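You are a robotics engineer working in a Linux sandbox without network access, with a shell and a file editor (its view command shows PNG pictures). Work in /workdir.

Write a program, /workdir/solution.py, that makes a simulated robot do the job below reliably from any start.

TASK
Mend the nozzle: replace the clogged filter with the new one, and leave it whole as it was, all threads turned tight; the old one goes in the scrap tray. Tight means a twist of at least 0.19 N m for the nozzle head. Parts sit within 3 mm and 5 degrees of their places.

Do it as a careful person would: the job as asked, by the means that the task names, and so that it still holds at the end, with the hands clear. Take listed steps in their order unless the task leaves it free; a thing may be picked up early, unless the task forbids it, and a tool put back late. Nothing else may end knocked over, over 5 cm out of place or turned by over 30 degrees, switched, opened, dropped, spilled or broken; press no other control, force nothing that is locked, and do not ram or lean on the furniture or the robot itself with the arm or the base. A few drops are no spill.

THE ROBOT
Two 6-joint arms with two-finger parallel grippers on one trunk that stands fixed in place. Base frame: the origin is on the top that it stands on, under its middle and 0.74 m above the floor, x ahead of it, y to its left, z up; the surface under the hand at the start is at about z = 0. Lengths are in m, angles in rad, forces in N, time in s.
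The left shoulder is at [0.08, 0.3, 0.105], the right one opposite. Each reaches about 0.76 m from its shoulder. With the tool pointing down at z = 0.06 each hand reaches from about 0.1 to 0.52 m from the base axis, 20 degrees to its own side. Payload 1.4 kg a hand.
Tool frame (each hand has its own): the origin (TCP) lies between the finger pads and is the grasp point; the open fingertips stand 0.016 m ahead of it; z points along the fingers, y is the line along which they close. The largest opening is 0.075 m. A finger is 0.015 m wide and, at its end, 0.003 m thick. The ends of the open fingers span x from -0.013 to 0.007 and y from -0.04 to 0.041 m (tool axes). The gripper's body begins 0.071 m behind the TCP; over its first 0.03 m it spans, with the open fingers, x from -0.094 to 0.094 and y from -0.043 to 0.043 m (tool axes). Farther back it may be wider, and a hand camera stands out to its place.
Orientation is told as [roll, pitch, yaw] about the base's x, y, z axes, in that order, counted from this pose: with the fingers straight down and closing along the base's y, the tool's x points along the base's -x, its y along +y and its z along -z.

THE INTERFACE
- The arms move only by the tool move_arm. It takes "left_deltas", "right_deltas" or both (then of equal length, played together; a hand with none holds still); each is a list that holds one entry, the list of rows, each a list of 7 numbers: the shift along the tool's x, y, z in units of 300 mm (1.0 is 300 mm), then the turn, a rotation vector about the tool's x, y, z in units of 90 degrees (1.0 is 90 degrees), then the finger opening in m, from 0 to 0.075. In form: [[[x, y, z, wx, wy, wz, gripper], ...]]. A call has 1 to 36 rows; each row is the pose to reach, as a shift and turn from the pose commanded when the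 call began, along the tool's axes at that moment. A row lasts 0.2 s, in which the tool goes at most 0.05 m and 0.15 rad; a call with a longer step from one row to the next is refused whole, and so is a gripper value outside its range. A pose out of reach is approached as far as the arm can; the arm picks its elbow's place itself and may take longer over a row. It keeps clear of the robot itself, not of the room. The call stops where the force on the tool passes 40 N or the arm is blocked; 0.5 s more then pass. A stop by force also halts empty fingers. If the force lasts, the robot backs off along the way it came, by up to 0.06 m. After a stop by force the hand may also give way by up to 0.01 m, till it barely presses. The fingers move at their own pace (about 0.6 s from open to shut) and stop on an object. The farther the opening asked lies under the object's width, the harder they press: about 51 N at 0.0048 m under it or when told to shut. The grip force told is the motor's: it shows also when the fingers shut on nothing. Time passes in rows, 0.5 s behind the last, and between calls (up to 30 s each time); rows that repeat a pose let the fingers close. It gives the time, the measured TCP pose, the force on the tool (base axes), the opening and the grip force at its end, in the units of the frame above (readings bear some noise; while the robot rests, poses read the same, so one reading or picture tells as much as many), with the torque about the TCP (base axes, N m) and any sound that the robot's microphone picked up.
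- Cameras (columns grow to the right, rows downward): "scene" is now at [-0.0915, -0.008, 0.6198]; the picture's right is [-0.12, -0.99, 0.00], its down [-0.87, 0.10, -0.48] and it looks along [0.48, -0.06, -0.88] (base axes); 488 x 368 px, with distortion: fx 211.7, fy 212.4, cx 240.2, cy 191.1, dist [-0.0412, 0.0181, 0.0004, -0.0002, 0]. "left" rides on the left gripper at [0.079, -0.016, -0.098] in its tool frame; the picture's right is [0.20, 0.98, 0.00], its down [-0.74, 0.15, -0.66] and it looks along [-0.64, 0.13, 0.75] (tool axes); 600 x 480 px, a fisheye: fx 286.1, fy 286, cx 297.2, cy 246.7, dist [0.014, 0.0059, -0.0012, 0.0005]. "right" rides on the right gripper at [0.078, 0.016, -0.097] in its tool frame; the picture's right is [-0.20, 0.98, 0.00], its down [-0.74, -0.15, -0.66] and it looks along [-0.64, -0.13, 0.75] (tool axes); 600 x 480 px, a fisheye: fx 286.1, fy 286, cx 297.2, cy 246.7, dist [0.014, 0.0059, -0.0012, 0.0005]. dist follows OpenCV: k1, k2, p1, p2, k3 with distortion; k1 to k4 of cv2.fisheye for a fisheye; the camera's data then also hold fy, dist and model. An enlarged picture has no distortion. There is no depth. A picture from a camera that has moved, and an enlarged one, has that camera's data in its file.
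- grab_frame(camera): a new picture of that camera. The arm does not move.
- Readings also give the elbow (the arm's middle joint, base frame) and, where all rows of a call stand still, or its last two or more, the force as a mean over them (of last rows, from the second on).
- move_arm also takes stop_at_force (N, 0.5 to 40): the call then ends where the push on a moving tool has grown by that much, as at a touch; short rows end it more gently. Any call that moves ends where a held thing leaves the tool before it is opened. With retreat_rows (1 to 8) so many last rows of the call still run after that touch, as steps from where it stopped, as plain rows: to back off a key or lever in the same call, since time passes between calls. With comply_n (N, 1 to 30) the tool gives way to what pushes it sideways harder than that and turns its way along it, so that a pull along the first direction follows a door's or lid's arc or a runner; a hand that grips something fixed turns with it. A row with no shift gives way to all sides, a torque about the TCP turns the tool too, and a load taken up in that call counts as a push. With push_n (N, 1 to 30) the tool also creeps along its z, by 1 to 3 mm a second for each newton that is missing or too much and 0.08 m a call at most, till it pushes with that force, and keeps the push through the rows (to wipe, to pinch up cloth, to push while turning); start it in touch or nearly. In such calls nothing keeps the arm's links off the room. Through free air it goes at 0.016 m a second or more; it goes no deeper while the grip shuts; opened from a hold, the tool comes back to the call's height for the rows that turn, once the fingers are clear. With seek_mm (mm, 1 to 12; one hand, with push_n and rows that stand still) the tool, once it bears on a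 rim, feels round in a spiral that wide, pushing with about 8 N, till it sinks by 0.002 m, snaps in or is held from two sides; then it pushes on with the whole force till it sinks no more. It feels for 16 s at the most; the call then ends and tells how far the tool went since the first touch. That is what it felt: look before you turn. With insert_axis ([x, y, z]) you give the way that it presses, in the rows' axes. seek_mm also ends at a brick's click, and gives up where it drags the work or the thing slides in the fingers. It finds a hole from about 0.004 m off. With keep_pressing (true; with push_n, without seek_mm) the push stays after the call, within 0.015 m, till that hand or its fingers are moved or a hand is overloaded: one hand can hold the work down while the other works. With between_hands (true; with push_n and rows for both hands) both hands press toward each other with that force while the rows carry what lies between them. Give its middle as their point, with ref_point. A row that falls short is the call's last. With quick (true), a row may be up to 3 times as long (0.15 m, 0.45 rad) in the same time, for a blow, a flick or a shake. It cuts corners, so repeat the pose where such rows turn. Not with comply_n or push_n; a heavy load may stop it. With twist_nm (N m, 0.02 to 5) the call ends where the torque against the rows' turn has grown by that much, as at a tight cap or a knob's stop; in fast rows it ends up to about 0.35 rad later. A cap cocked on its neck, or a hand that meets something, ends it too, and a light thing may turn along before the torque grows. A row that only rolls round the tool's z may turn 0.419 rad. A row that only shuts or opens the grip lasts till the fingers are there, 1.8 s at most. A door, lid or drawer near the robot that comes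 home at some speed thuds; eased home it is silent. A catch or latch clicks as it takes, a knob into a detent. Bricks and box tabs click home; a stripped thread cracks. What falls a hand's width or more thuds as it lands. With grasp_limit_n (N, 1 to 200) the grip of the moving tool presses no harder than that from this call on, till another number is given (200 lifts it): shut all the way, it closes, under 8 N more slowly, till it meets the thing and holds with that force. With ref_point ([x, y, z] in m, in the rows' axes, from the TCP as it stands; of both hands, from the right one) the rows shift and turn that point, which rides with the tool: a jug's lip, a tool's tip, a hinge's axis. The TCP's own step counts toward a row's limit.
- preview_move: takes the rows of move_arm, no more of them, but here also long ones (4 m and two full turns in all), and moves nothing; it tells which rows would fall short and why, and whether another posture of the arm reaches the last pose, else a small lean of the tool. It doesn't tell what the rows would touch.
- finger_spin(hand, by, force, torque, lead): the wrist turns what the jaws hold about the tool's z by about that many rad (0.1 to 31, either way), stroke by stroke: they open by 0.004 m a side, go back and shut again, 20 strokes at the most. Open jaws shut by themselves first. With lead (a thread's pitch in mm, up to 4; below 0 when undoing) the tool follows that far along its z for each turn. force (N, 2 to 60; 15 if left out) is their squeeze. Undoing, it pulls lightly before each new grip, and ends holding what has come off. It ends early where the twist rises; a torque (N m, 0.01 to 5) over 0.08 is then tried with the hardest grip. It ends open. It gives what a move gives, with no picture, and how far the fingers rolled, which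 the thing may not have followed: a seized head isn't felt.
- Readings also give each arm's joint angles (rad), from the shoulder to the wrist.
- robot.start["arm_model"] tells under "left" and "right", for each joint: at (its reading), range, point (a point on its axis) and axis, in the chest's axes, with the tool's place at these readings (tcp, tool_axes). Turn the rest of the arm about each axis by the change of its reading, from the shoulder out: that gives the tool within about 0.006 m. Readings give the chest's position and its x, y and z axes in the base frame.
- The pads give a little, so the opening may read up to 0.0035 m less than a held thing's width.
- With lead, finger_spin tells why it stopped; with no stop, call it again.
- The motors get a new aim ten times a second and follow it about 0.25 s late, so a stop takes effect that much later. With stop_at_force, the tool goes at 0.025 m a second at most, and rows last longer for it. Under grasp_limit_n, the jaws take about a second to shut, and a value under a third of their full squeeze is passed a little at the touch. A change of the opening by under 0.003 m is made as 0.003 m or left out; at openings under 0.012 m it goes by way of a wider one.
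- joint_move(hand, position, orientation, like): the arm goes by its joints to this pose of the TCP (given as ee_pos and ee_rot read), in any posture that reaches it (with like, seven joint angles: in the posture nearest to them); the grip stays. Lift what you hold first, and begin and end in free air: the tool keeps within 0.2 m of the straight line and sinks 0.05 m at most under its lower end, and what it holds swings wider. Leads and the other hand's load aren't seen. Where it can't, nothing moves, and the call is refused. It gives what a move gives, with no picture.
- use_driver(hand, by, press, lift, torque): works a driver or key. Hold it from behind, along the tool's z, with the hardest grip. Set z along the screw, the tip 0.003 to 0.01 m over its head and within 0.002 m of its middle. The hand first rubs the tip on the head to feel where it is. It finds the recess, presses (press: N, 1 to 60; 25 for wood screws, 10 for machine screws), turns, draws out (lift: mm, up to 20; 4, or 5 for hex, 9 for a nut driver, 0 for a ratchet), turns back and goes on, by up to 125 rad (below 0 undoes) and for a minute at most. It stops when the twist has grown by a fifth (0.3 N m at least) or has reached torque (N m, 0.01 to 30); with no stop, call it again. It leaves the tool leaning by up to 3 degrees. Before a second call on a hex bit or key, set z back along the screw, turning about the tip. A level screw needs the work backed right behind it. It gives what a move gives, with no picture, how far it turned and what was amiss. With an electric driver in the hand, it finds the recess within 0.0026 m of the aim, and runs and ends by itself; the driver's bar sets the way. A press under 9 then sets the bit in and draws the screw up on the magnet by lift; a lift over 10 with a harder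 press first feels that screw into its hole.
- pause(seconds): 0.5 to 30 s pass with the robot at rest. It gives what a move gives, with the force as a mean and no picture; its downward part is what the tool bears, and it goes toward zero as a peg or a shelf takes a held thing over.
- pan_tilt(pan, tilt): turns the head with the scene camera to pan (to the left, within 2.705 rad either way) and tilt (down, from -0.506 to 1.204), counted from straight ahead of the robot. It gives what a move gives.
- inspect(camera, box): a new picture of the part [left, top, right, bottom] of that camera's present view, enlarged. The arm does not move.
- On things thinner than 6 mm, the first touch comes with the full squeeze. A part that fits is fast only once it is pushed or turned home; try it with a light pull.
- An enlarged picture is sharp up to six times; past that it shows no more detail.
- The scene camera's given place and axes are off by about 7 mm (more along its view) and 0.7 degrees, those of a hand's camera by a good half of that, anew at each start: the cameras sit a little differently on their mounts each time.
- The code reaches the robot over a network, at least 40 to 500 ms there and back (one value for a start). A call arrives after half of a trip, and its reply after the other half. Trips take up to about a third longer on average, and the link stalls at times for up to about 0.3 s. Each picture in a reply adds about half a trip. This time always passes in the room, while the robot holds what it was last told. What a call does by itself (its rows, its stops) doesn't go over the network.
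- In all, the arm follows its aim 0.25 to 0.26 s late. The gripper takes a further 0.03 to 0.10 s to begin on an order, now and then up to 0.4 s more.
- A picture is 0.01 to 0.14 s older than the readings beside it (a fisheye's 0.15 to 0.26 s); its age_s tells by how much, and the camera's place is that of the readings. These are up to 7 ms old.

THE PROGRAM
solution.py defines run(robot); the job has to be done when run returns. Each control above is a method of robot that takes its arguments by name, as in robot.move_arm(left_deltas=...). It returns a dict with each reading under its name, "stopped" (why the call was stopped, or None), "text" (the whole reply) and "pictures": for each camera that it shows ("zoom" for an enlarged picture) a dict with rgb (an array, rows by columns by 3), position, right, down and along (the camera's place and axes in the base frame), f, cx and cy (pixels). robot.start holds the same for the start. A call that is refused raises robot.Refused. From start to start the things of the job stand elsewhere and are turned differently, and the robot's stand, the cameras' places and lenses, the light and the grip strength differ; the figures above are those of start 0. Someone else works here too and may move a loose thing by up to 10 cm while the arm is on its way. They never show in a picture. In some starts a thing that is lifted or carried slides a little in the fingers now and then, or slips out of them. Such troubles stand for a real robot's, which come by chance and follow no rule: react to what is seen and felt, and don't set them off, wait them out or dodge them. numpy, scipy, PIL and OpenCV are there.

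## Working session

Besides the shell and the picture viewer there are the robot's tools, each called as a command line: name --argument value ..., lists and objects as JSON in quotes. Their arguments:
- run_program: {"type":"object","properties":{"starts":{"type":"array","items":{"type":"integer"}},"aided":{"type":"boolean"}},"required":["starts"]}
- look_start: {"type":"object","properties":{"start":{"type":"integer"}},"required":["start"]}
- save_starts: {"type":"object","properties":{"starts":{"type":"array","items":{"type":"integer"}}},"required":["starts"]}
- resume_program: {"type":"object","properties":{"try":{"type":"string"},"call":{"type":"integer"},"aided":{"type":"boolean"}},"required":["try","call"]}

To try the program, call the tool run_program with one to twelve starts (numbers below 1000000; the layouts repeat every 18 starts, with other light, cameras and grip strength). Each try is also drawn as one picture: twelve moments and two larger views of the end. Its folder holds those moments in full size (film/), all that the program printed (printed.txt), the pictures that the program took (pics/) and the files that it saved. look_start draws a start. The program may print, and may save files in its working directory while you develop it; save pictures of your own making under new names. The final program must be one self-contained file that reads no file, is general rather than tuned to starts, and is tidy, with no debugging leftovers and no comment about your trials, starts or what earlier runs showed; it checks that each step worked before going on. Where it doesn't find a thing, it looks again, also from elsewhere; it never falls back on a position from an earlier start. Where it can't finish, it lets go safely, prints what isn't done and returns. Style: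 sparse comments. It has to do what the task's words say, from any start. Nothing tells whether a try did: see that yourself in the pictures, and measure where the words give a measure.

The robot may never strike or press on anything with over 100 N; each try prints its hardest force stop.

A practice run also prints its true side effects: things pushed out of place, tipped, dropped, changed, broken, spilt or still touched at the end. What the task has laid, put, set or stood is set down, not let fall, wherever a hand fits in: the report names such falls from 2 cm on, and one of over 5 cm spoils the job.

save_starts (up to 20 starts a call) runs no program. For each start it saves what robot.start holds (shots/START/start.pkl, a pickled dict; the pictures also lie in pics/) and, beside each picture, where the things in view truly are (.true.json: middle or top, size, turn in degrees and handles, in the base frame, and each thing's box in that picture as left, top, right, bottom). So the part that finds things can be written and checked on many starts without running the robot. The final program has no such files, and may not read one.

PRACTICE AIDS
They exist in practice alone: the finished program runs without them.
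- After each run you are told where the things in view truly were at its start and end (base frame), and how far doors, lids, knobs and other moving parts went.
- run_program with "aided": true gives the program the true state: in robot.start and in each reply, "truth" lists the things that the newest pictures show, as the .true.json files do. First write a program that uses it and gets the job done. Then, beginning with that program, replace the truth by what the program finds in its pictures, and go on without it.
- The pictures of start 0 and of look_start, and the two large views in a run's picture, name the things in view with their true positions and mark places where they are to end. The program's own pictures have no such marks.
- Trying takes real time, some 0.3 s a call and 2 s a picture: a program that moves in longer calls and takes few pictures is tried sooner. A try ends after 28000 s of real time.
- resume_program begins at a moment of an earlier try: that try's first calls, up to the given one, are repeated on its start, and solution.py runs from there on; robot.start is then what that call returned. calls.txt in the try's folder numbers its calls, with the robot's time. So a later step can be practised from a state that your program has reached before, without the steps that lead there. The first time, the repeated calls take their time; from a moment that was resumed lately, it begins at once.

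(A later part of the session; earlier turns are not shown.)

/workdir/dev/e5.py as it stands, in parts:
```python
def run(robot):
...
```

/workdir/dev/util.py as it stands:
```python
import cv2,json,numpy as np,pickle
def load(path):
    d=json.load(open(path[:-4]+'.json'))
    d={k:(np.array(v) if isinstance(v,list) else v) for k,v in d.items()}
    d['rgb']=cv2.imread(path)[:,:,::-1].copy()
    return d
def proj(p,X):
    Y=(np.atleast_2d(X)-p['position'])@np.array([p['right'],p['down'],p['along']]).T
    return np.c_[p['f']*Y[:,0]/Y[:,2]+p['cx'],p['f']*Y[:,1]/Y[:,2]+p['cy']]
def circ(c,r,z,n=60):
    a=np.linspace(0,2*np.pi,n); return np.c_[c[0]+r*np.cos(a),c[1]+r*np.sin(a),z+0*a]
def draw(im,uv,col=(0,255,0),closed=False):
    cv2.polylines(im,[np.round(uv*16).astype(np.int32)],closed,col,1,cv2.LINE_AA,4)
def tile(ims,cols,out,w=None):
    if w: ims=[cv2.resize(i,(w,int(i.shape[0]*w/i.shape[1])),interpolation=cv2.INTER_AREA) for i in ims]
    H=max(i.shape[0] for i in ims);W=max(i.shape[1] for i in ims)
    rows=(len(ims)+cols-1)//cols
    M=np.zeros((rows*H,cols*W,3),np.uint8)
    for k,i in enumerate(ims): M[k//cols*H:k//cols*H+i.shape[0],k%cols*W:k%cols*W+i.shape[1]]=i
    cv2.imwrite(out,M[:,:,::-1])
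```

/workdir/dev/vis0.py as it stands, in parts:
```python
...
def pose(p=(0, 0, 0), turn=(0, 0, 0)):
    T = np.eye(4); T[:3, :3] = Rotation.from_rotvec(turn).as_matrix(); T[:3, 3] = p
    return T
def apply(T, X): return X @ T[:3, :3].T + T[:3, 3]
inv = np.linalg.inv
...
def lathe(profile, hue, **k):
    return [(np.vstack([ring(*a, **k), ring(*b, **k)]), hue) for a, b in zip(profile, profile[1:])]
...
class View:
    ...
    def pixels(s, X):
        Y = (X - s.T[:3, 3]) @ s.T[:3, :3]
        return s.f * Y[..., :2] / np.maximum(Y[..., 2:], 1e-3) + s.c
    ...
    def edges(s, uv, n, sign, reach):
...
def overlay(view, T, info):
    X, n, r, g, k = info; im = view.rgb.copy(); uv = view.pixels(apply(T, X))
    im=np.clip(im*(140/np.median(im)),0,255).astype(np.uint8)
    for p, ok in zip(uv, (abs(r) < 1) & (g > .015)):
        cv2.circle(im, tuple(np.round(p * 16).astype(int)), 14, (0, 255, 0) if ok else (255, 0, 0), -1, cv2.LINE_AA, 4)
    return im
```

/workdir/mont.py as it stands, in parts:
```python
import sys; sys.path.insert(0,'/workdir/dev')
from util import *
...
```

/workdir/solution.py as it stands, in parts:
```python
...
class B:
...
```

View /workdir/m1.png

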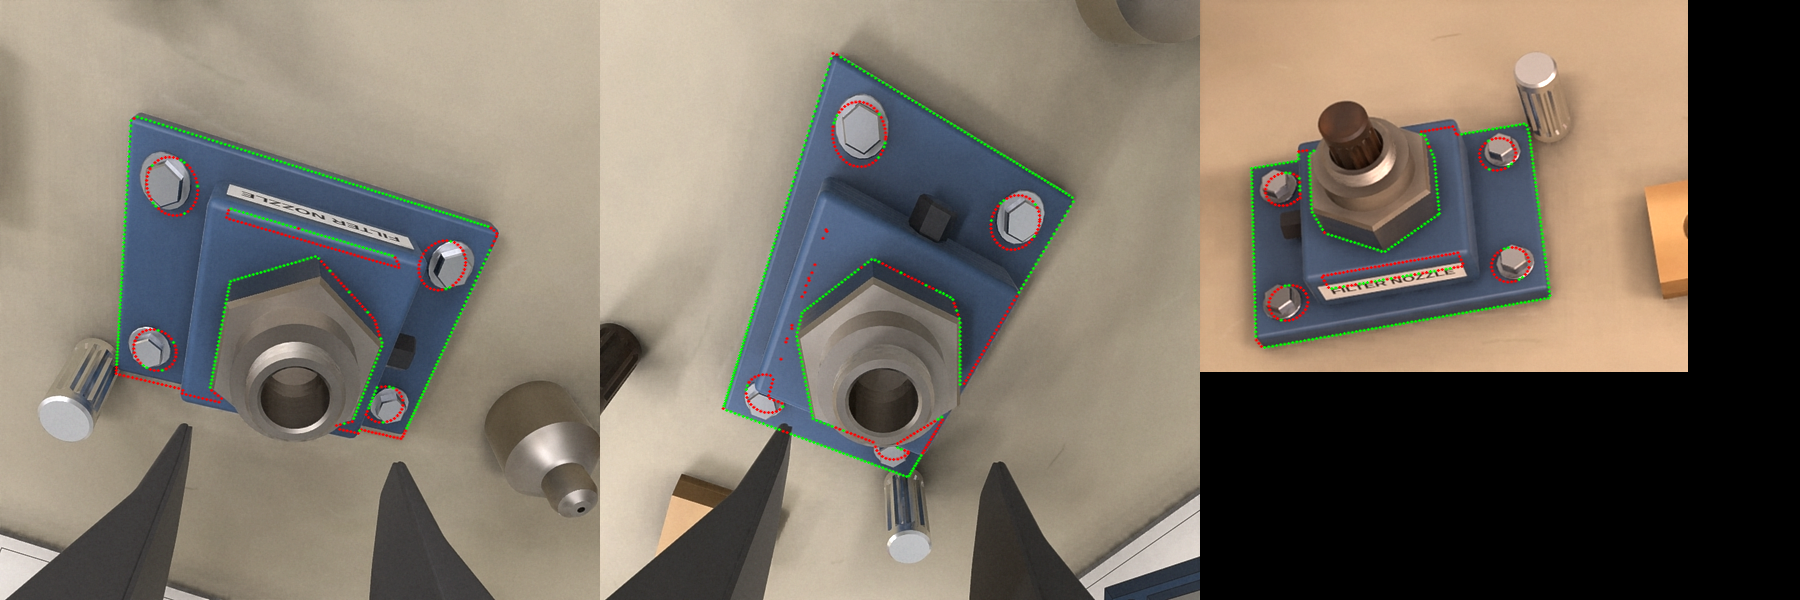

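```bash
cd /workdir; cat > dev/ba.py <<'E'
import sys; sys.path.insert(0,'/workdir/dev')
from util import *; from vis0 import *
def outline_d(s, model, P, free, T, masks=(), step=4.):
    S=model(P); D=[model({**P,k:P[k]+1e-4}) for k in free]
    h,w=s.rgb.shape[:2]; hues=np.zeros((h,w),np.float32); order=np.full((h,w),-1,np.int16); out=[]
    for k,(V,hue) in enumerate(S):
        uv=s.pixels(apply(T,V)); i=cv2.convexHull(uv.astype(np.float32),returnPoints=False)[:,0]
        W=np.hstack([V]+[(d[k][0]-V)/1e-4 for d in D])
        i=np.r_[i,i[0]]; d=np.diff(uv[i],axis=0); L=np.linalg.norm(d,axis=1); run=np.r_[0,np.cumsum(L)]
        at=np.arange(step/2,run[-1],step); j=np.searchsorted(run,at)-1
        X=W[i[j]]+((at-run[j])/L[j])[:,None]*(W[i[j+1]]-W[i[j]]); n=np.c_[d[j,1],-d[j,0]]/L[j,None]
        out.append(np.c_[n,np.full(len(X),k),X]); poly=np.round(uv[i]*16).astype(np.int32)
        cv2.fillConvexPoly(hues,poly,hue,shift=4); cv2.fillConvexPoly(order,poly,k,shift=4)
    for V in masks: cv2.fillConvexPoly(order,cv2.convexHull(np.round(s.pixels(V)).astype(np.int32)),999)
    o=np.vstack(out); uv=s.pixels(apply(T,o[:,3:6])); ok=((uv>4)&(uv<[w-5,h-5])).all(1); o=o[ok]; uv=uv[ok]; n=o[:,:2]; k=o[:,2]
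    a,b=np.round(uv-2*n).astype(int),np.round(uv+2*n).astype(int)
    ok=(order[a[:,1],a[:,0]]<=k)&(order[b[:,1],b[:,0]]<k); sign=np.sign(hues[b[:,1],b[:,0]]-hues[a[:,1],a[:,0]])
    o=o[ok]; return o[:,3:6],o[:,:2],sign[ok],o[:,2],o[:,6:].reshape(len(o),-1,3)
def ba(items,P,free,reaches,prior=.003):
    """items: dicts view, model, T, signed, masks, sigma"""
    for reach in reaches:
        m=len(free); N=m+6*len(items); H=np.zeros((N,N)); g_=np.zeros(N)
        for a,it in enumerate(items):
            v=it['view']; T=it['T']; X,n,sign,k,dX=outline_d(v,it['model'],P,free,T,it.get('masks',()))
            if it.get('signed'): o=sign!=0; X,n,sign,k,dX=X[o],n[o],sign[o],k[o],dX[o]
            f=lambda T,X:(v.pixels(apply(T,X))*n).sum(1); b=f(T,X)
            off,g=v.edges(v.pixels(apply(T,X)),n,sign,reach); r=-off
            w=np.clip(g/.03,0,1)**2/(1+(r/(reach/2.5))**2)**2
            J=np.zeros((len(X),N))
            for j in range(m): J[:,j]=(f(T,X+1e-5*dX[:,j])-b)/1e-5
            for j,e in enumerate(np.eye(6)*1e-5): J[:,m+6*a+j]=(f(T@pose(e[:3],e[3:]),X)-b)/1e-5
            H+=J.T@(J*w[:,None]); g_+=J.T@(w*r); it['info']=(X,n,r,g,k)
            s=np.array(it.get('sigma',[.01]*3+[.05]*3)); H[np.arange(6)+m+6*a,np.arange(6)+m+6*a]+=s**-2
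        H[np.arange(m),np.arange(m)]+=prior**-2
        x=-np.linalg.solve(H,g_)
        for j,kk in enumerate(free): P[kk]+=x[j]
        for a,it in enumerate(items): e=x[m+6*a:m+6*a+6]; it['T']=it['T']@pose(e[:3],e[3:])
    print({k:round(float(P[k]),5) for k in free})
    print([round(float(np.mean((abs(it['info'][2])<1)&(it['info'][3]>.015))),2) for it in items])
E
cat > /tmp/a.py <<'E'
import sys; sys.path.insert(0,'/workdir/dev')
from ba import *
P=dict(px=.045,py=.065,pz=.010,pz0=0.0005,bx=.031,by=.051,wr=.008,wz=.0115,kx=.034,ky=.036,kz=.038,ly=.029,lx=.0345,lz0=.016,lz1=.030,hr=.029,hz=.060,br=.0245,b0=.062,b1=.106,hz0=.038)
def fixture(P,top=None):
    g=type('o',(),P)
    S=[(box((-g.px,g.px),(-g.py,g.py),(g.pz0,g.pz)),BLUE)]
    for x in(-g.bx,g.bx):
        for y in(-g.by,g.by): S+=lathe([(g.wr,g.wz-.0015),(g.wr,g.wz)],GREY,x=x,y=y,n=32)
    S+=[(box((-g.kx,g.kx),(-g.ky,g.ky),(g.pz,g.kz)),BLUE)]
    if top!='nolabel':S+=[(box((-g.lx,),(-g.ly,g.ly),(g.lz0,g.lz1)),GREY)]
    S+=lathe([(g.hr,g.hz0),(g.hr,g.hz)],GREY,n=6)
    if top=='band': S+=lathe([(g.br,g.b0),(g.br,g.b1)],GOLD)+lathe([(.0205,.106),(.009,.12),(.009,.136),(.004,.14)],GREY)
    else: S+=lathe([(.02,.062),(.02,.074),(.015,.074),(.015,.082)],GREY)
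    return S
items=[]
for f,top in [('010_start2/pics/153',0),('010_start2/pics/156','nolabel'),('010_start2/pics/159','nolabel'),('010_start2/pics/161','nolabel'),('010_start2/pics/154',0),('009_start2/pics/116',0),('003_start2/pics/008','band'),('004_start2/pics/004','band'),('004_start2/pics/008','band'),('004_start2/pics/010','band'),('010_start2/pics/151',0),('009_start2/pics/129',0)]:
    v=View(load('runs/'+f+'_zoom.png')); m=lambda P,top=top:fixture(P,top)
    T,q,info=fit(v,m(P),pose((.265,.105,0)),[.02]*3+[.05]*3,(40,30,20,12,8,5),signed=True)
    items.append(dict(view=v,model=m,T=T,signed=True))
free=[k for k in P if k not in('py','pz0')]
ba(items,P,free,(8,8,6,6,5,5,4,4,3,3,3,2,2,2))
for it in items: print(it['T'][:3,3].round(4),Rotation.from_matrix(it['T'][:3,:3]).as_rotvec().round(4))
tile([overlay(it['view'],it['T'],it['info']) for it in [items[i] for i in (0,2,4,5,6,9)]],3,'m1.png',500)
E
python3 /tmp/a.py
```

```text
{'px': 0.04483, 'pz': 0.01068, 'bx': 0.03029, 'by': 0.05236, 'wr': 0.00834, 'wz': 0.0136, 'kx': 0.03587, 'ky': 0.03588, 'kz': 0.03784, 'ly': 0.03133, 'lx': 0.0365, 'lz0': 0.01939, 'lz1': 0.03371, 'hr': 0.0292, 'hz': 0.05974, 'br': 0.02462, 'b0': 0.05744, 'b1': 0.10592, 'hz0': 0.04158}
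[0.85, 0.89, 0.92, 0.84, 0.79, 0.96, 0.88, 0.89, 0.83, 0.84, 0.87, 0.95]
[0.2601 0.1059 0.0003] [-0.0143  0.0402 -0.0545]
[ 0.2618  0.1065 -0.0003] [-0.0053  0.0425 -0.0598]
[ 0.2627  0.1049 -0.0014] [-0.0032  0.0297 -0.0583]
[ 0.2624  0.1044 -0.0024] [-0.0052  0.0387 -0.0562]
[0.2602 0.106  0.0004] [-0.0136  0.0392 -0.0542]
[ 0.2714  0.1144 -0.0054] [ 0.0035 -0.0096  0.0088]
[ 0.2713  0.1142 -0.0053] [ 0.0034 -0.0061  0.0091]
[ 0.2589  0.1057 -0.0016] [-0.0024  0.0388 -0.06  ]
[0.2585 0.1064 0.0004] [-0.0125  0.0416 -0.0555]
[0.2599 0.1062 0.0007] [-0.0144  0.0402 -0.054 ]
[ 0.2625  0.1036 -0.0025] [-0.0042  0.0391 -0.0575]
[0.2608 0.1062 0.0003] [-0.0134  0.0375 -0.057 ]
```

View /workdir/m1.png

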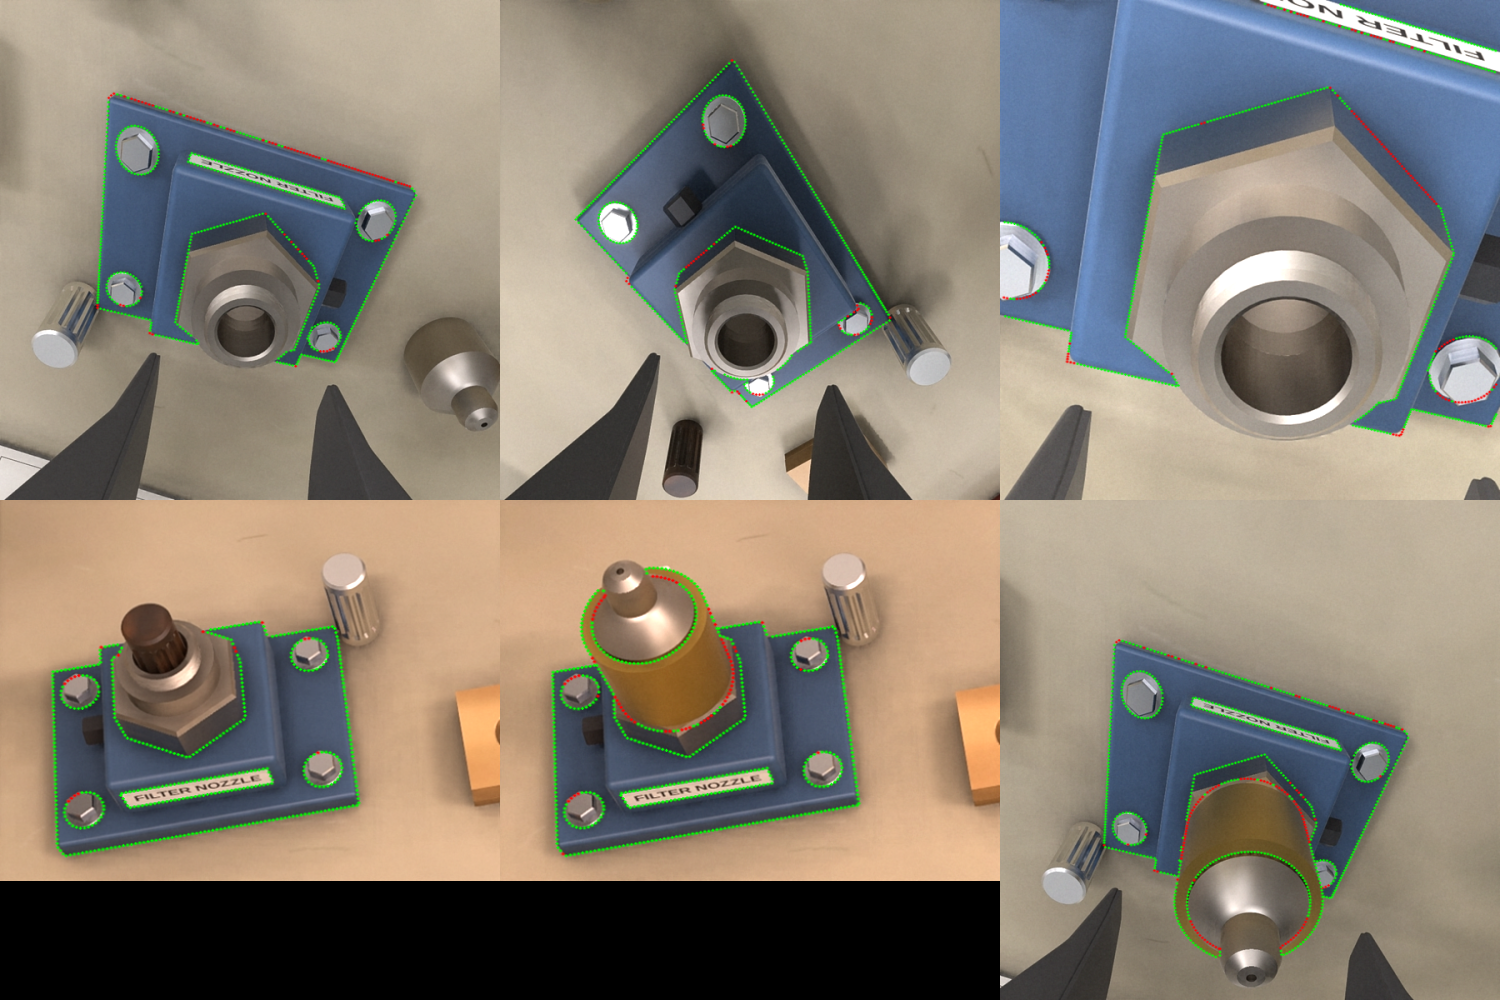

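```bash
cd /workdir
cat > dev/arm0.py <<'E'
import pickle
JOINTS = [0, 1, 3, 4, 5, 6]
DOWN = np.diag([-1., 1., -1., 1.])
def hand_pose(p, yaw=0., lean=0.):
    return pose(p, (0, 0, yaw)) @ pose(turn=(0, -lean, 0)) @ DOWN
def gap(A, B):
    return np.r_[B[:3, 3] - A[:3, 3], Rotation.from_matrix(B[:3, :3] @ A[:3, :3].T).as_rotvec()]
def shifted(T, d):
    S = pose(turn=d[3:] if len(d) > 3 else (0, 0, 0)) @ T; S[:3, 3] = T[:3, 3] + d[:3]
    return S
LOG=[]
class Arm:
    def __init__(s, robot, side):
        s.robot, s.side, s.last = robot, side, robot.start
        m = robot.start['arm_model'][side]; chest = np.array(robot.start['chest position'])
        s.axes = np.array(m['axis'])[JOINTS]; s.axes /= np.linalg.norm(s.axes, axis=1)[:, None]
        s.points = np.array(m['point'])[JOINTS] + chest; s.at = np.array(m['at'])[JOINTS]; s.range = np.array(m['range'])[JOINTS]
        s.home = pose(m['tcp'] + chest, Rotation.from_matrix(np.array(m['tool_axes']).T).as_rotvec())
        s.cmd = s.read(); s.opening = .075
    def q(s): return np.array(s.last[s.side + '_joint angles'])[JOINTS]
    def read(s):
        return pose(s.last[s.side + '_ee_pos'], Rotation.from_euler('xyz', s.last[s.side + '_ee_rot']).as_rotvec()) @ DOWN
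    def fk(s, q):
        T = np.eye(4); A = []; P = []
        for a, p, t in zip(s.axes, s.points, q - s.at):
            A.append(T[:3, :3] @ a); P.append(apply(T, p))
            S = pose(turn=a * t); S[:3, 3] = p - S[:3, :3] @ p; T = T @ S
        T = T @ s.home; A = np.array(A)
        return T, np.c_[np.cross(A, T[:3, 3] - np.array(P)), A].T
    def ik(s, T, q=None):
        q = s.q() if q is None else q
        for _ in range(40):
            F, J = s.fk(q); e = gap(F, T)
            if abs(e).max() < 1e-5: break
            d = np.linalg.solve(J.T @ J + 1e-5 * np.eye(6), J.T @ e); q = q + d * min(1, .4 / abs(d).max())
        ok = abs(e).max() < 1e-4 and (q > s.range[:, 0] + .02).all() and (q < s.range[:, 1] - .02).all()
        return q if ok else None
    def send(s, poses, **k):
        rows = []
        for T in poses:
            D = inv(s.cmd) @ T
            rows.append([*map(float, D[:3, 3] / .3), *map(float, Rotation.from_matrix(D[:3, :3]).as_rotvec() / (np.pi / 2)), s.opening])
        s.last = s.robot.move_arm(**{s.side + '_deltas': [rows]}, **k)
        s.cmd = s.read() if s.last['stopped'] else poses[-1]
        LOG.append(dict(kind='move',side=s.side,cmd=s.cmd,read=s.read(),q=s.q(),F=s.last[s.side+'_ft_force'],stopped=s.last['stopped'],text=s.last['text']))
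    def move(s, T, step=.03):
        d = gap(s.cmd, T); n = int(max(1, np.ceil(np.linalg.norm(d[:3]) / step), np.ceil(np.linalg.norm(d[3:]) / .12)))
        s.send([shifted(s.cmd, d * i / n) for i in range(1, n + 1)] + [T])
    def look(s, X, size, tag=''):
        p = s.robot.start['pictures'][s.side]
        T0 = pose(s.robot.start[s.side + '_ee_pos'], Rotation.from_euler('xyz', s.robot.start[s.side + '_ee_rot']).as_rotvec()) @ DOWN
        C = s.read() @ inv(T0) @ View(p).T; Y = apply(inv(C), np.array(X)); r = np.hypot(*Y[:2])
        uv = p['f'] * np.arctan2(r, Y[2]) * Y[:2] / r + [p['cx'], p['cy']]; h = max(50, p['f'] * size / np.linalg.norm(Y))
        uv = np.clip(uv, h, [600 - h, 480 - h])
        r = s.robot.inspect(camera=s.side, box=[int(v) for v in (*(uv - h), *(uv + h))])
        LOG.append(dict(kind='look',tag=tag,side=s.side,cmd=s.cmd,read=s.read(),q=s.q(),width=s.last[s.side+'_grip_width'],pic=r['pictures']['zoom'],truth=r.get('truth')))
E
cat > dev/e6.py <<'E'
def run(robot):
    a=Arm(robot,'left'); N=np.array([t for t in robot.start['truth'] if t['name']=='nozzle head'][0]['centre'])*[1,1,0]
    a.move(hand_pose((.27,.28,.165)))
    a.look(apply(a.read(),np.array([0,0,0.])),.055,'fingers')
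    a.opening=.03; a.send([a.cmd]*3); a.look(apply(a.read(),np.array([0,0,0.])),.055,'fingers'); a.opening=.075
    for d,yaw,lean in [((0,0,.172),0,0),((-.02,-.10,.15),0,0),((-.02,-.12,.10),-.3,0),((-.05,-.15,.12),.4,0),((-.02,-.12,.15),-1.2,0),((0,0,.172),-1.2,.1),((0,.11,.16),-1.2,0),((0,.12,.10),-1.2,0),((0,.12,.10),0,0),((0,.12,.16),.6,0),((-.01,0,.20),-.5,.3),((0,0,.172),0,0)]:
        T=hand_pose(N+d,yaw,lean)
        if a.ik(T) is None: print('skip',d); continue
        a.move(T); a.look(N+[0,0,.04],.105,'fixture')
    T=hand_pose(N+(0,0,.15)+np.array([0,0,.01]))
    a.move(T)
    for goal in (T,shifted(T,np.array([.003,-.003,0])),shifted(T,np.array([-.002,0,.004]))):
        for i in range(6):
            e=gap(a.read(),goal); print((e*1000).round(1))
            a.send([shifted(a.cmd,e)]*2)
        print()
    a.look(N+[0,0,.04],.105,'fixture')
    pickle.dump(dict(log=LOG,start=robot.start),open('log.pkl','wb'))
E
cat dev/vis0.py dev/arm0.py dev/e6.py > solution.py
```

```text
(no output)
```

run_program --starts '[0,1,3,4,5,7,9,10]' --aided true

```text
start 0: the program ran to its end; ended at 51 s after 40 calls; force stops 2, the hardest at 40 N; side effects: none; picture: runs/011_start0/film.png
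truly, at the start (base frame, m): filter middle [0.23, 0.07, 0.025], turned 25.0 degrees; heater band middle [0.319, 0.105, 0.084], turned -90.0 degrees; nozzle head middle [0.315, 0.105, 0.107], turned -90.0 degrees; scrap tray top [0.276, -0.158, 0.004], turned -76.0 degrees; cup rail middle [0.4, -0.47, 0.032], turned -90.0 degrees; scrap tray middle [0.276, -0.158, 0.015], turned -76.0 degrees; cup rail middle [0.33, -0.47, 0.032], turned -90.0 degrees; thumb nut middle [0.26, -0.435, 0.008], turned -90.0 degrees; nozzle leaflet middle [0.513, 0.086, 0.133], turned -85.0 degrees; thumb nut middle [0.26, -0.505, 0.008], turned -90.0 degrees; filter block middle [0.285, -0.035, 0.009], turned -90.0 degrees; gripper leaflet middle [0.639, -0.665, 0.133], turned -90.0 degrees
truly, at the end (base frame, m): filter middle [0.23, 0.07, 0.025], turned 25.0 degrees; heater band middle [0.319, 0.105, 0.084], turned -90.0 degrees; nozzle head middle [0.315, 0.105, 0.107], turned -90.0 degrees; scrap tray top [0.276, -0.158, 0.004], turned -76.0 degrees; cup rail middle [0.4, -0.47, 0.032], turned -90.0 degrees; nozzle leaflet middle [0.513, 0.086, 0.133], turned -85.0 degrees; filter block middle [0.285, -0.035, 0.009], turned -90.0 degrees; scrap tray middle [0.276, -0.158, 0.015], turned -76.0 degrees; cup rail middle [0.33, -0.47, 0.032], turned -90.0 degrees; thumb nut middle [0.26, -0.435, 0.008], turned -90.0 degrees; thumb nut middle [0.26, -0.505, 0.008], turned -90.0 degrees; gripper leaflet middle [0.639, -0.665, 0.133], turned -90.0 degrees
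skip (0, 0, 0.172)
skip (-0.02, -0.1, 0.15)
skip (-0.02, -0.12, 0.15)
skip (0, 0, 0.172)
[  3.1   1.5   0.4  23.  -14.    1.8]
[ 1.2  1.2  0.6  9.  -9.  -7. ]
[ 0.   0.8 -0.2  4.  -3.  -5. ]
[-0.4  0.3 -0.3 -2.   2.  -3. ]
[-0.3  0.3 -0.2 -2.   2.  -3. ]
[-0.1  0.1 -0.3 -2.   0.   0. ]

[ 2.9 -2.9 -0.3 -4.   0.   0. ]
[ 1.9 -2.4  0.2  0.   3.   0. ]
[-1.8  0.2  0.4  1.   3.   0. ]
[-1.7  0.7  0.3  1.   5.   0. ]
[-1.3  0.4  0.2  1.   1.   0. ]
[-1.   0.2  0.5  1.   1.   0. ]

[-5.3  3.1  5.   0.  -2.   0. ]
[-4.9  2.9  5.3 -1.  -4.   0. ]
[ 0.2  0.3  3.9 -5.  -7.   2. ]
[ 0.7 -0.5  0.8  0.   0.   2. ]
[ 0.6 -0.5  0.8  2.  -0.   2. ]
[ 0.6 -0.5  0.7  2.  -0.   2. ]

start 1: the program crashed; ended at 19 s after 22 calls; force stops 1, the hardest at 40 N; side effects: nozzle head is still touched; picture: runs/011_start1/film.png
truly, at the start (base frame, m): filter middle [0.39, 0.011, 0.025], turned -95.0 degrees; heater band middle [0.319, 0.105, 0.084], turned -90.0 degrees; nozzle head middle [0.315, 0.105, 0.107], turned -90.0 degrees; scrap tray top [0.299, -0.201, 0.004], turned -62.0 degrees; scrap tray middle [0.299, -0.201, 0.015], turned -62.0 degrees; cup rail middle [0.4, -0.47, 0.032], turned -90.0 degrees; cup rail middle [0.33, -0.47, 0.032], turned -90.0 degrees; thumb nut middle [0.26, -0.435, 0.008], turned -90.0 degrees; nozzle leaflet middle [0.535, 0.096, 0.133], turned -91.0 degrees; thumb nut middle [0.26, -0.505, 0.008], turned -90.0 degrees; filter block middle [0.285, -0.035, 0.009], turned -90.0 degrees; gripper leaflet middle [0.639, -0.665, 0.133], turned -90.0 degrees
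truly, at the end (base frame, m): filter middle [0.39, 0.011, 0.025], turned -95.0 degrees; heater band middle [0.319, 0.107, 0.084], turned -71.0 degrees; nozzle head middle [0.315, 0.105, 0.107], turned -90.0 degrees; scrap tray top [0.299, -0.201, 0.004], turned -62.0 degrees; filter block middle [0.285, -0.035, 0.009], turned -90.0 degrees; scrap tray middle [0.299, -0.201, 0.015], turned -62.0 degrees; cup rail middle [0.4, -0.47, 0.032], turned -90.0 degrees; nozzle leaflet middle [0.535, 0.096, 0.133], turned -91.0 degrees; cup rail middle [0.33, -0.47, 0.032], turned -90.0 degrees; thumb nut middle [0.26, -0.435, 0.008], turned -90.0 degrees; thumb nut middle [0.26, -0.505, 0.008], turned -90.0 degrees; gripper leaflet middle [0.639, -0.665, 0.133], turned -90.0 degrees
skip (0, 0, 0.172)
skip (-0.02, -0.1, 0.15)
skip (-0.02, -0.12, 0.15)
skip (0, 0, 0.172)
[  -12.3    73.7    63.5   -25.8   -24.4 -1212.8]
Traceback (most recent call last):
  File "solution.py", line 155, in run
    a.send([shifted(a.cmd,e)]*2)
    ~~~~~~^^^^^^^^^^^^^^^^^^^^^^
  File "solution.py", line 127, in send
    s.last = s.robot.move_arm(**{s.side + '_deltas': [rows]}, **k)
             ~~~~~~~~~~~~~~~~^^^^^^^^^^^^^^^^^^^^^^^^^^^^^^^^^^^^^
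Refused: row 1 steps farther than a row can; nothing moved

start 3: the program ran to its end; ended at 51 s after 42 calls; force stops 0; side effects: none; picture: runs/011_start3/film.png
truly, at the start (base frame, m): filter middle [0.335, 0.014, 0.025], turned 101.0 degrees; heater band middle [0.269, 0.105, 0.084], turned -90.0 degrees; nozzle head middle [0.265, 0.105, 0.107], turned -90.0 degrees; scrap tray top [0.174, -0.17, 0.004], turned -113.0 degrees; nozzle leaflet middle [0.531, 0.15, 0.133], turned -100.0 degrees; cup rail middle [0.35, -0.47, 0.032], turned -90.0 degrees; cup rail middle [0.28, -0.47, 0.032], turned -90.0 degrees; thumb nut middle [0.21, -0.435, 0.008], turned -90.0 degrees; scrap tray middle [0.174, -0.17, 0.015], turned -113.0 degrees; thumb nut middle [0.21, -0.505, 0.008], turned -90.0 degrees; filter block middle [0.235, -0.035, 0.009], turned -90.0 degrees; gripper leaflet middle [0.589, -0.665, 0.133], turned -90.0 degrees
truly, at the end (base frame, m): filter middle [0.335, 0.014, 0.025], turned 101.0 degrees; heater band middle [0.269, 0.105, 0.084], turned -90.0 degrees; nozzle head middle [0.265, 0.105, 0.107], turned -90.0 degrees; scrap tray top [0.174, -0.17, 0.004], turned -113.0 degrees; cup rail middle [0.35, -0.47, 0.032], turned -90.0 degrees; filter block middle [0.235, -0.035, 0.009], turned -90.0 degrees; cup rail middle [0.28, -0.47, 0.032], turned -90.0 degrees; thumb nut middle [0.21, -0.435, 0.008], turned -90.0 degrees; nozzle leaflet middle [0.531, 0.15, 0.133], turned -100.0 degrees; scrap tray middle [0.174, -0.17, 0.015], turned -113.0 degrees; thumb nut middle [0.21, -0.505, 0.008], turned -90.0 degrees; gripper leaflet middle [0.589, -0.665, 0.133], turned -90.0 degrees
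skip (0, 0, 0.172)
skip (-0.02, -0.12, 0.15)
skip (0, 0, 0.172)
[-1.2 -0.8  0.7  2.1 16.   7. ]
[ 0.6 -0.7  0.1 -3.  -3.   2. ]
[ 0.5 -0.6  0.  -2.  -3.   0. ]
[ 0.4 -0.5  0.2 -3.  -3.   0. ]
[ 0.1  0.3  0.  -2.  -4.  -2. ]
[-0.3  0.5 -0.4 -2.  -2.  -3. ]

[ 2.6 -2.2 -0.5  0.   0.  -2. ]
[ 2.2 -1.6 -0.4  0.   0.  -2. ]
[ 1.  -0.8  0.5 -2.  -2.   0. ]
[-0.5  0.4  0.4  0.   0.   0. ]
[-2.   1.3 -1.   5.   5.  -2. ]
[-1.2  1.1 -0.8  2.   3.   0. ]

[-5.1  2.8  5.9 -1.  -4.  -2. ]
[-3.1  2.1  3.6  0.  -2.   0. ]
[-1.   0.5  0.2  2.   2.   0. ]
[-0.5 -0.1 -0.6  4.   4.   0. ]
[ 0.2 -0.2 -0.4  2.   2.   2. ]
[ 0.3 -0.2 -0.3  0.   0.   2. ]

start 4: the program crashed; ended at 20 s after 22 calls; force stops 1, the hardest at 44 N; side effects: heater band is still touched; picture: runs/011_start4/film.png
truly, at the start (base frame, m): filter middle [0.142, -0.123, 0.025], turned -127.0 degrees; heater band middle [0.269, 0.055, 0.084], turned -90.0 degrees; nozzle head middle [0.265, 0.055, 0.107], turned -90.0 degrees; scrap tray top [0.335, -0.209, 0.004], turned -88.0 degrees; scrap tray middle [0.335, -0.209, 0.015], turned -88.0 degrees; nozzle leaflet middle [0.471, 0.115, 0.133], turned -88.0 degrees; cup rail middle [0.35, -0.52, 0.032], turned -90.0 degrees; cup rail middle [0.28, -0.52, 0.032], turned -90.0 degrees; filter block middle [0.235, -0.085, 0.009], turned -90.0 degrees; thumb nut middle [0.21, -0.485, 0.008], turned -90.0 degrees; thumb nut middle [0.21, -0.555, 0.008], turned -90.0 degrees
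truly, at the end (base frame, m): filter middle [0.142, -0.123, 0.025], turned -127.0 degrees; heater band middle [0.269, 0.055, 0.084], turned -88.0 degrees; nozzle head middle [0.265, 0.055, 0.107], turned -90.0 degrees; scrap tray top [0.335, -0.209, 0.004], turned -88.0 degrees; scrap tray middle [0.335, -0.209, 0.015], turned -88.0 degrees; nozzle leaflet middle [0.471, 0.115, 0.133], turned -88.0 degrees; filter block middle [0.235, -0.085, 0.009], turned -90.0 degrees; cup rail middle [0.35, -0.52, 0.032], turned -90.0 degrees; cup rail middle [0.28, -0.52, 0.032], turned -90.0 degrees; thumb nut middle [0.21, -0.485, 0.008], turned -90.0 degrees; thumb nut middle [0.21, -0.555, 0.008], turned -90.0 degrees
skip (0, 0, 0.172)
skip (-0.02, -0.1, 0.15)
skip (-0.02, -0.12, 0.15)
skip (0, 0, 0.172)
[  -31.2   -11.9    69.4  -188.2    66.7 -1051.7]
Traceback (most recent call last):
  File "solution.py", line 155, in run
    a.send([shifted(a.cmd,e)]*2)
    ~~~~~~^^^^^^^^^^^^^^^^^^^^^^
  File "solution.py", line 127, in send
    s.last = s.robot.move_arm(**{s.side + '_deltas': [rows]}, **k)
             ~~~~~~~~~~~~~~~~^^^^^^^^^^^^^^^^^^^^^^^^^^^^^^^^^^^^^
Refused: row 1 steps farther than a row can; nothing moved

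start 5: the program ran to its end; ended at 49 s after 48 calls; force stops 0; side effects: none; picture: runs/011_start5/film.png
truly, at the start (base frame, m): filter middle [0.165, 0.043, 0.025], turned -56.0 degrees; heater band middle [0.269, 0.155, 0.084], turned -90.0 degrees; nozzle head middle [0.265, 0.155, 0.107], turned -90.0 degrees; scrap tray top [0.213, -0.12, 0.004], turned -119.0 degrees; cup rail middle [0.35, -0.42, 0.032], turned -90.0 degrees; nozzle leaflet middle [0.502, 0.09, 0.133], turned -84.0 degrees; cup rail middle [0.28, -0.42, 0.032], turned -90.0 degrees; thumb nut middle [0.21, -0.385, 0.008], turned -90.0 degrees; thumb nut middle [0.21, -0.455, 0.008], turned -90.0 degrees; scrap tray middle [0.213, -0.12, 0.015], turned -119.0 degrees; filter block middle [0.235, 0.015, 0.009], turned -90.0 degrees; gripper leaflet middle [0.589, -0.615, 0.133], turned -90.0 degrees
truly, at the end (base frame, m): filter middle [0.165, 0.043, 0.025], turned -56.0 degrees; heater band middle [0.269, 0.155, 0.084], turned -90.0 degrees; nozzle head middle [0.265, 0.155, 0.107], turned -90.0 degrees; scrap tray top [0.213, -0.12, 0.004], turned -119.0 degrees; cup rail middle [0.35, -0.42, 0.032], turned -90.0 degrees; cup rail middle [0.28, -0.42, 0.032], turned -90.0 degrees; filter block middle [0.235, 0.015, 0.009], turned -90.0 degrees; thumb nut middle [0.21, -0.385, 0.008], turned -90.0 degrees; nozzle leaflet middle [0.502, 0.09, 0.133], turned -84.0 degrees; thumb nut middle [0.21, -0.455, 0.008], turned -90.0 degrees; scrap tray middle [0.213, -0.12, 0.015], turned -119.0 degrees; gripper leaflet middle [0.589, -0.615, 0.133], turned -90.0 degrees
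[-1.1 -1.1 -2.8 -9.   7.   7. ]
[ 0.3  0.3  1.5  2.  -4.   3. ]
[ 0.3 -0.1  1.4 -0.  -4.   3. ]
[ 0.3  0.3  1.3  0.  -2.  -4. ]
[ 0.4  0.3  1.3  0.  -3.  -6. ]
[ 0.3 -0.2  1.2  0.  -3.  -4. ]

[ 2.5 -2.9  0.2  2.   0.  -2. ]
[ 0.5 -0.3 -3.5  8.  12.   2. ]
[-0.8  0.4 -0.4  2.  -0.   2. ]
[-0.8 -0.1 -0.5  2.   0.   0. ]
[-0.4  0.5 -0.5  0.   2.   2. ]
[ 0.1  1.  -0.2  0.   2.   2. ]

[-5.   3.3  3.9  0.   0.   0. ]
[-2.9  1.4  2.5 -4.  -7.  -2. ]
[ 1.  -0.3 -0.5  2.   4.   0. ]
[ 1.8 -0.8 -0.5 -2.  -2.   0. ]
[ 1.5 -0.9 -0.5  0.  -2.  -2. ]
[ 1.1 -1.2 -0.3  0.  -2.  -2. ]

start 7: the program ran to its end; ended at 44 s after 36 calls; force stops 0; side effects: none; picture: runs/011_start7/film.png
truly, at the start (base frame, m): filter middle [0.291, -0.094, 0.025], turned -38.0 degrees; heater band middle [0.219, 0.005, 0.084], turned -90.0 degrees; nozzle head middle [0.215, 0.005, 0.107], turned -90.0 degrees; scrap tray top [0.313, -0.271, 0.004], turned -95.0 degrees; scrap tray middle [0.313, -0.271, 0.015], turned -95.0 degrees; nozzle leaflet middle [0.522, -0.089, 0.133], turned -97.0 degrees; filter block middle [0.185, -0.135, 0.009], turned -90.0 degrees; cup rail middle [0.3, -0.57, 0.032], turned -90.0 degrees; cup rail middle [0.23, -0.57, 0.032], turned -90.0 degrees; thumb nut middle [0.16, -0.535, 0.008], turned -90.0 degrees; thumb nut middle [0.16, -0.605, 0.008], turned -90.0 degrees
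truly, at the end (base frame, m): filter middle [0.291, -0.094, 0.025], turned -38.0 degrees; heater band middle [0.219, 0.005, 0.084], turned -90.0 degrees; nozzle head middle [0.215, 0.005, 0.107], turned -90.0 degrees; scrap tray top [0.313, -0.271, 0.004], turned -95.0 degrees; scrap tray middle [0.313, -0.271, 0.015], turned -95.0 degrees; filter block middle [0.185, -0.135, 0.009], turned -90.0 degrees; nozzle leaflet middle [0.522, -0.089, 0.133], turned -97.0 degrees; cup rail middle [0.3, -0.57, 0.032], turned -90.0 degrees; cup rail middle [0.23, -0.57, 0.032], turned -90.0 degrees; thumb nut middle [0.16, -0.535, 0.008], turned -90.0 degrees; thumb nut middle [0.16, -0.605, 0.008], turned -90.0 degrees
skip (0, 0, 0.172)
skip (-0.02, -0.1, 0.15)
skip (-0.02, -0.12, 0.1)
skip (-0.05, -0.15, 0.12)
skip (-0.02, -0.12, 0.15)
skip (0, 0, 0.172)
[-1.9  0.9 -3.8 16.1 20.9 10.2]
[-0.5 -0.5  2.  -7.   4.   5. ]
[ 0.4  0.   1.7 -4.  -3.   0. ]
[ 0.6 -0.4  0.6 -5.  -5.  -5. ]
[ 0.6 -0.2  0.6 -3.  -5.  -5. ]
[ 0.5 -0.3  0.6 -3.  -5.  -3. ]

[ 3.5 -3.2  0.5 -3.  -5.  -2. ]
[ 0.6  0.5 -4.  11.   6.  -4. ]
[-0.2  0.6 -0.4  2.   0.  -2. ]
[-0.2  0.1 -0.2 -2.   2.   4. ]
[-0.3  0.4 -0.3  2.  -0.   2. ]
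[-0.1 -0.4  0.5 -2.  -4.   0. ]

[-4.7  2.9  4.5 -2.  -2.   2. ]
[-3.6  2.6  4.1 -3.  -4.   3. ]
[-1.3 -0.4  1.3  2.  -2.  -0. ]
[ 1.5  0.   0.5  0.   0.  -5. ]
[ 1.2  0.1  0.5  2.   2.  -5. ]
[ 0.8  0.   0.6  0.   0.  -2. ]

start 9: the program crashed; ended at 23 s after 22 calls; force stops 1, the hardest at 40 N; side effects: nozzle head is still touched; picture: runs/011_start9/film.png
truly, at the start (base frame, m): filter middle [0.33, -0.039, 0.025], turned 96.0 degrees; heater band middle [0.319, 0.105, 0.084], turned -90.0 degrees; nozzle head middle [0.315, 0.105, 0.107], turned -90.0 degrees; scrap tray top [0.304, -0.201, 0.004], turned -55.0 degrees; scrap tray middle [0.304, -0.201, 0.015], turned -55.0 degrees; cup rail middle [0.4, -0.47, 0.032], turned -90.0 degrees; cup rail middle [0.33, -0.47, 0.032], turned -90.0 degrees; thumb nut middle [0.26, -0.435, 0.008], turned -90.0 degrees; thumb nut middle [0.26, -0.505, 0.008], turned -90.0 degrees; nozzle leaflet middle [0.587, 0.077, 0.133], turned -100.0 degrees; filter block middle [0.285, -0.035, 0.009], turned -90.0 degrees; gripper leaflet middle [0.639, -0.665, 0.133], turned -90.0 degrees
truly, at the end (base frame, m): filter middle [0.33, -0.039, 0.025], turned 96.0 degrees; heater band middle [0.319, 0.105, 0.084], turned -83.0 degrees; nozzle head middle [0.315, 0.105, 0.107], turned -90.0 degrees; scrap tray top [0.304, -0.201, 0.004], turned -55.0 degrees; filter block middle [0.285, -0.035, 0.009], turned -90.0 degrees; scrap tray middle [0.304, -0.201, 0.015], turned -55.0 degrees; cup rail middle [0.4, -0.47, 0.032], turned -90.0 degrees; cup rail middle [0.33, -0.47, 0.032], turned -90.0 degrees; thumb nut middle [0.26, -0.435, 0.008], turned -90.0 degrees; thumb nut middle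 [0.26, -0.505, 0.008], turned -90.0 degrees; nozzle leaflet middle [0.587, 0.077, 0.133], turned -100.0 degrees; gripper leaflet middle [0.639, -0.665, 0.133], turned -90.0 degrees
skip (0, 0, 0.172)
skip (-0.02, -0.1, 0.15)
skip (-0.02, -0.12, 0.15)
skip (0, 0, 0.172)
[  26.3   69.6   71.6 -208.7  -16.5 -691.9]
Traceback (most recent call last):
  File "solution.py", line 155, in run
    a.send([shifted(a.cmd,e)]*2)
    ~~~~~~^^^^^^^^^^^^^^^^^^^^^^
  File "solution.py", line 127, in send
    s.last = s.robot.move_arm(**{s.side + '_deltas': [rows]}, **k)
             ~~~~~~~~~~~~~~~~^^^^^^^^^^^^^^^^^^^^^^^^^^^^^^^^^^^^^
Refused: row 1 steps farther than a row can; nothing moved

start 10: the program ran to its end; ended at 63 s after 48 calls; force stops 0; side effects: none; picture: runs/011_start10/film.png
truly, at the start (base frame, m): filter middle [0.312, 0.099, 0.025], turned 119.0 degrees; heater band middle [0.269, 0.205, 0.084], turned -90.0 degrees; nozzle head middle [0.265, 0.205, 0.107], turned -90.0 degrees; scrap tray top [0.369, -0.009, 0.004], turned -99.0 degrees; cup rail middle [0.35, -0.37, 0.032], turned -90.0 degrees; cup rail middle [0.28, -0.37, 0.032], turned -90.0 degrees; nozzle leaflet middle [0.556, 0.137, 0.133], turned -90.0 degrees; thumb nut middle [0.21, -0.335, 0.008], turned -90.0 degrees; thumb nut middle [0.21, -0.405, 0.008], turned -90.0 degrees; filter block middle [0.235, 0.065, 0.009], turned -90.0 degrees; scrap tray middle [0.369, -0.009, 0.015], turned -99.0 degrees; gripper leaflet middle [0.589, -0.565, 0.133], turned -90.0 degrees
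truly, at the end (base frame, m): filter middle [0.312, 0.099, 0.025], turned 119.0 degrees; heater band middle [0.269, 0.205, 0.084], turned -90.0 degrees; nozzle head middle [0.265, 0.205, 0.107], turned -90.0 degrees; scrap tray top [0.369, -0.009, 0.004], turned -99.0 degrees; cup rail middle [0.35, -0.37, 0.032], turned -90.0 degrees; cup rail middle [0.28, -0.37, 0.032], turned -90.0 degrees; filter block middle [0.235, 0.065, 0.009], turned -90.0 degrees; thumb nut middle [0.21, -0.335, 0.008], turned -90.0 degrees; thumb nut middle [0.21, -0.405, 0.008], turned -90.0 degrees; scrap tray middle [0.369, -0.009, 0.015], turned -99.0 degrees; nozzle leaflet middle [0.556, 0.137, 0.133], turned -90.0 degrees; gripper leaflet middle [0.589, -0.565, 0.133], turned -90.0 degrees
[ 0.9  1.7 -1.6  2.  -3.   7. ]
[-0.3  0.  -0.1  2.  -4.  -3. ]
[ 0.1 -0.4  1.   0.  -5.  -2. ]
[ 0.1 -0.1  1.   0.  -3.   0. ]
[ 0.2 -0.1  0.9  0.  -5.   0. ]
[ 0.  -0.2  0.4 -3.   2.   2. ]

[ 2.8 -3.7  0.2 -2.   2.  -2. ]
[ 3.  -2.5  0.1 -2.   3.  -6. ]
[-0.9  0.2 -1.4  2.   9.   0. ]
[-1.   0.4 -0.4  0.   5.   0. ]
[-1.1  0.2  0.1 -0.   2.  -2. ]
[-1.   0.3  0.  -0.   2.  -2. ]

[-5.8  3.4  3.9  0.   0.   2. ]
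[-3.   1.5  1.2 -2.  -2.   0. ]
[-0.7  0.6 -0.4  0.   0.   2. ]
[ 0.8 -0.5 -0.3 -2.   0.   3. ]
[ 2.3 -1.  -0.3  0.   2.   2. ]
[ 2.2 -0.5  0.  -2.  -2.   3. ]
```

```bash
cd /workdir
cat > /tmp/a.py <<'E'
import sys; sys.path.insert(0,'/workdir/dev')
from util import *; from vis0 import *
ims=[]
for s in (3,5,7):
    L=pickle.load(open(f'runs/011_start{s}/log.pkl','rb'))['log']
    for l in [l for l in L if l.get('tag')=='fingers'][:(2 if s==3 else 1)]:
        v=View(l['pic']); im=np.clip(v.rgb*(170/np.median(v.rgb)),0,255).astype(np.uint8); w=l['width']/2
        for sg in(-1,1):
            for x in (-.0075,0,.0075): draw(im,v.pixels(apply(l['read'],np.array([[x,sg*w,.016],[x,sg*w,-.02]]))))
        ims.append(im)
tile(ims[:3],3,'m1.png',520)
E
python3 /tmp/a.py
```

```text
(no output)
```

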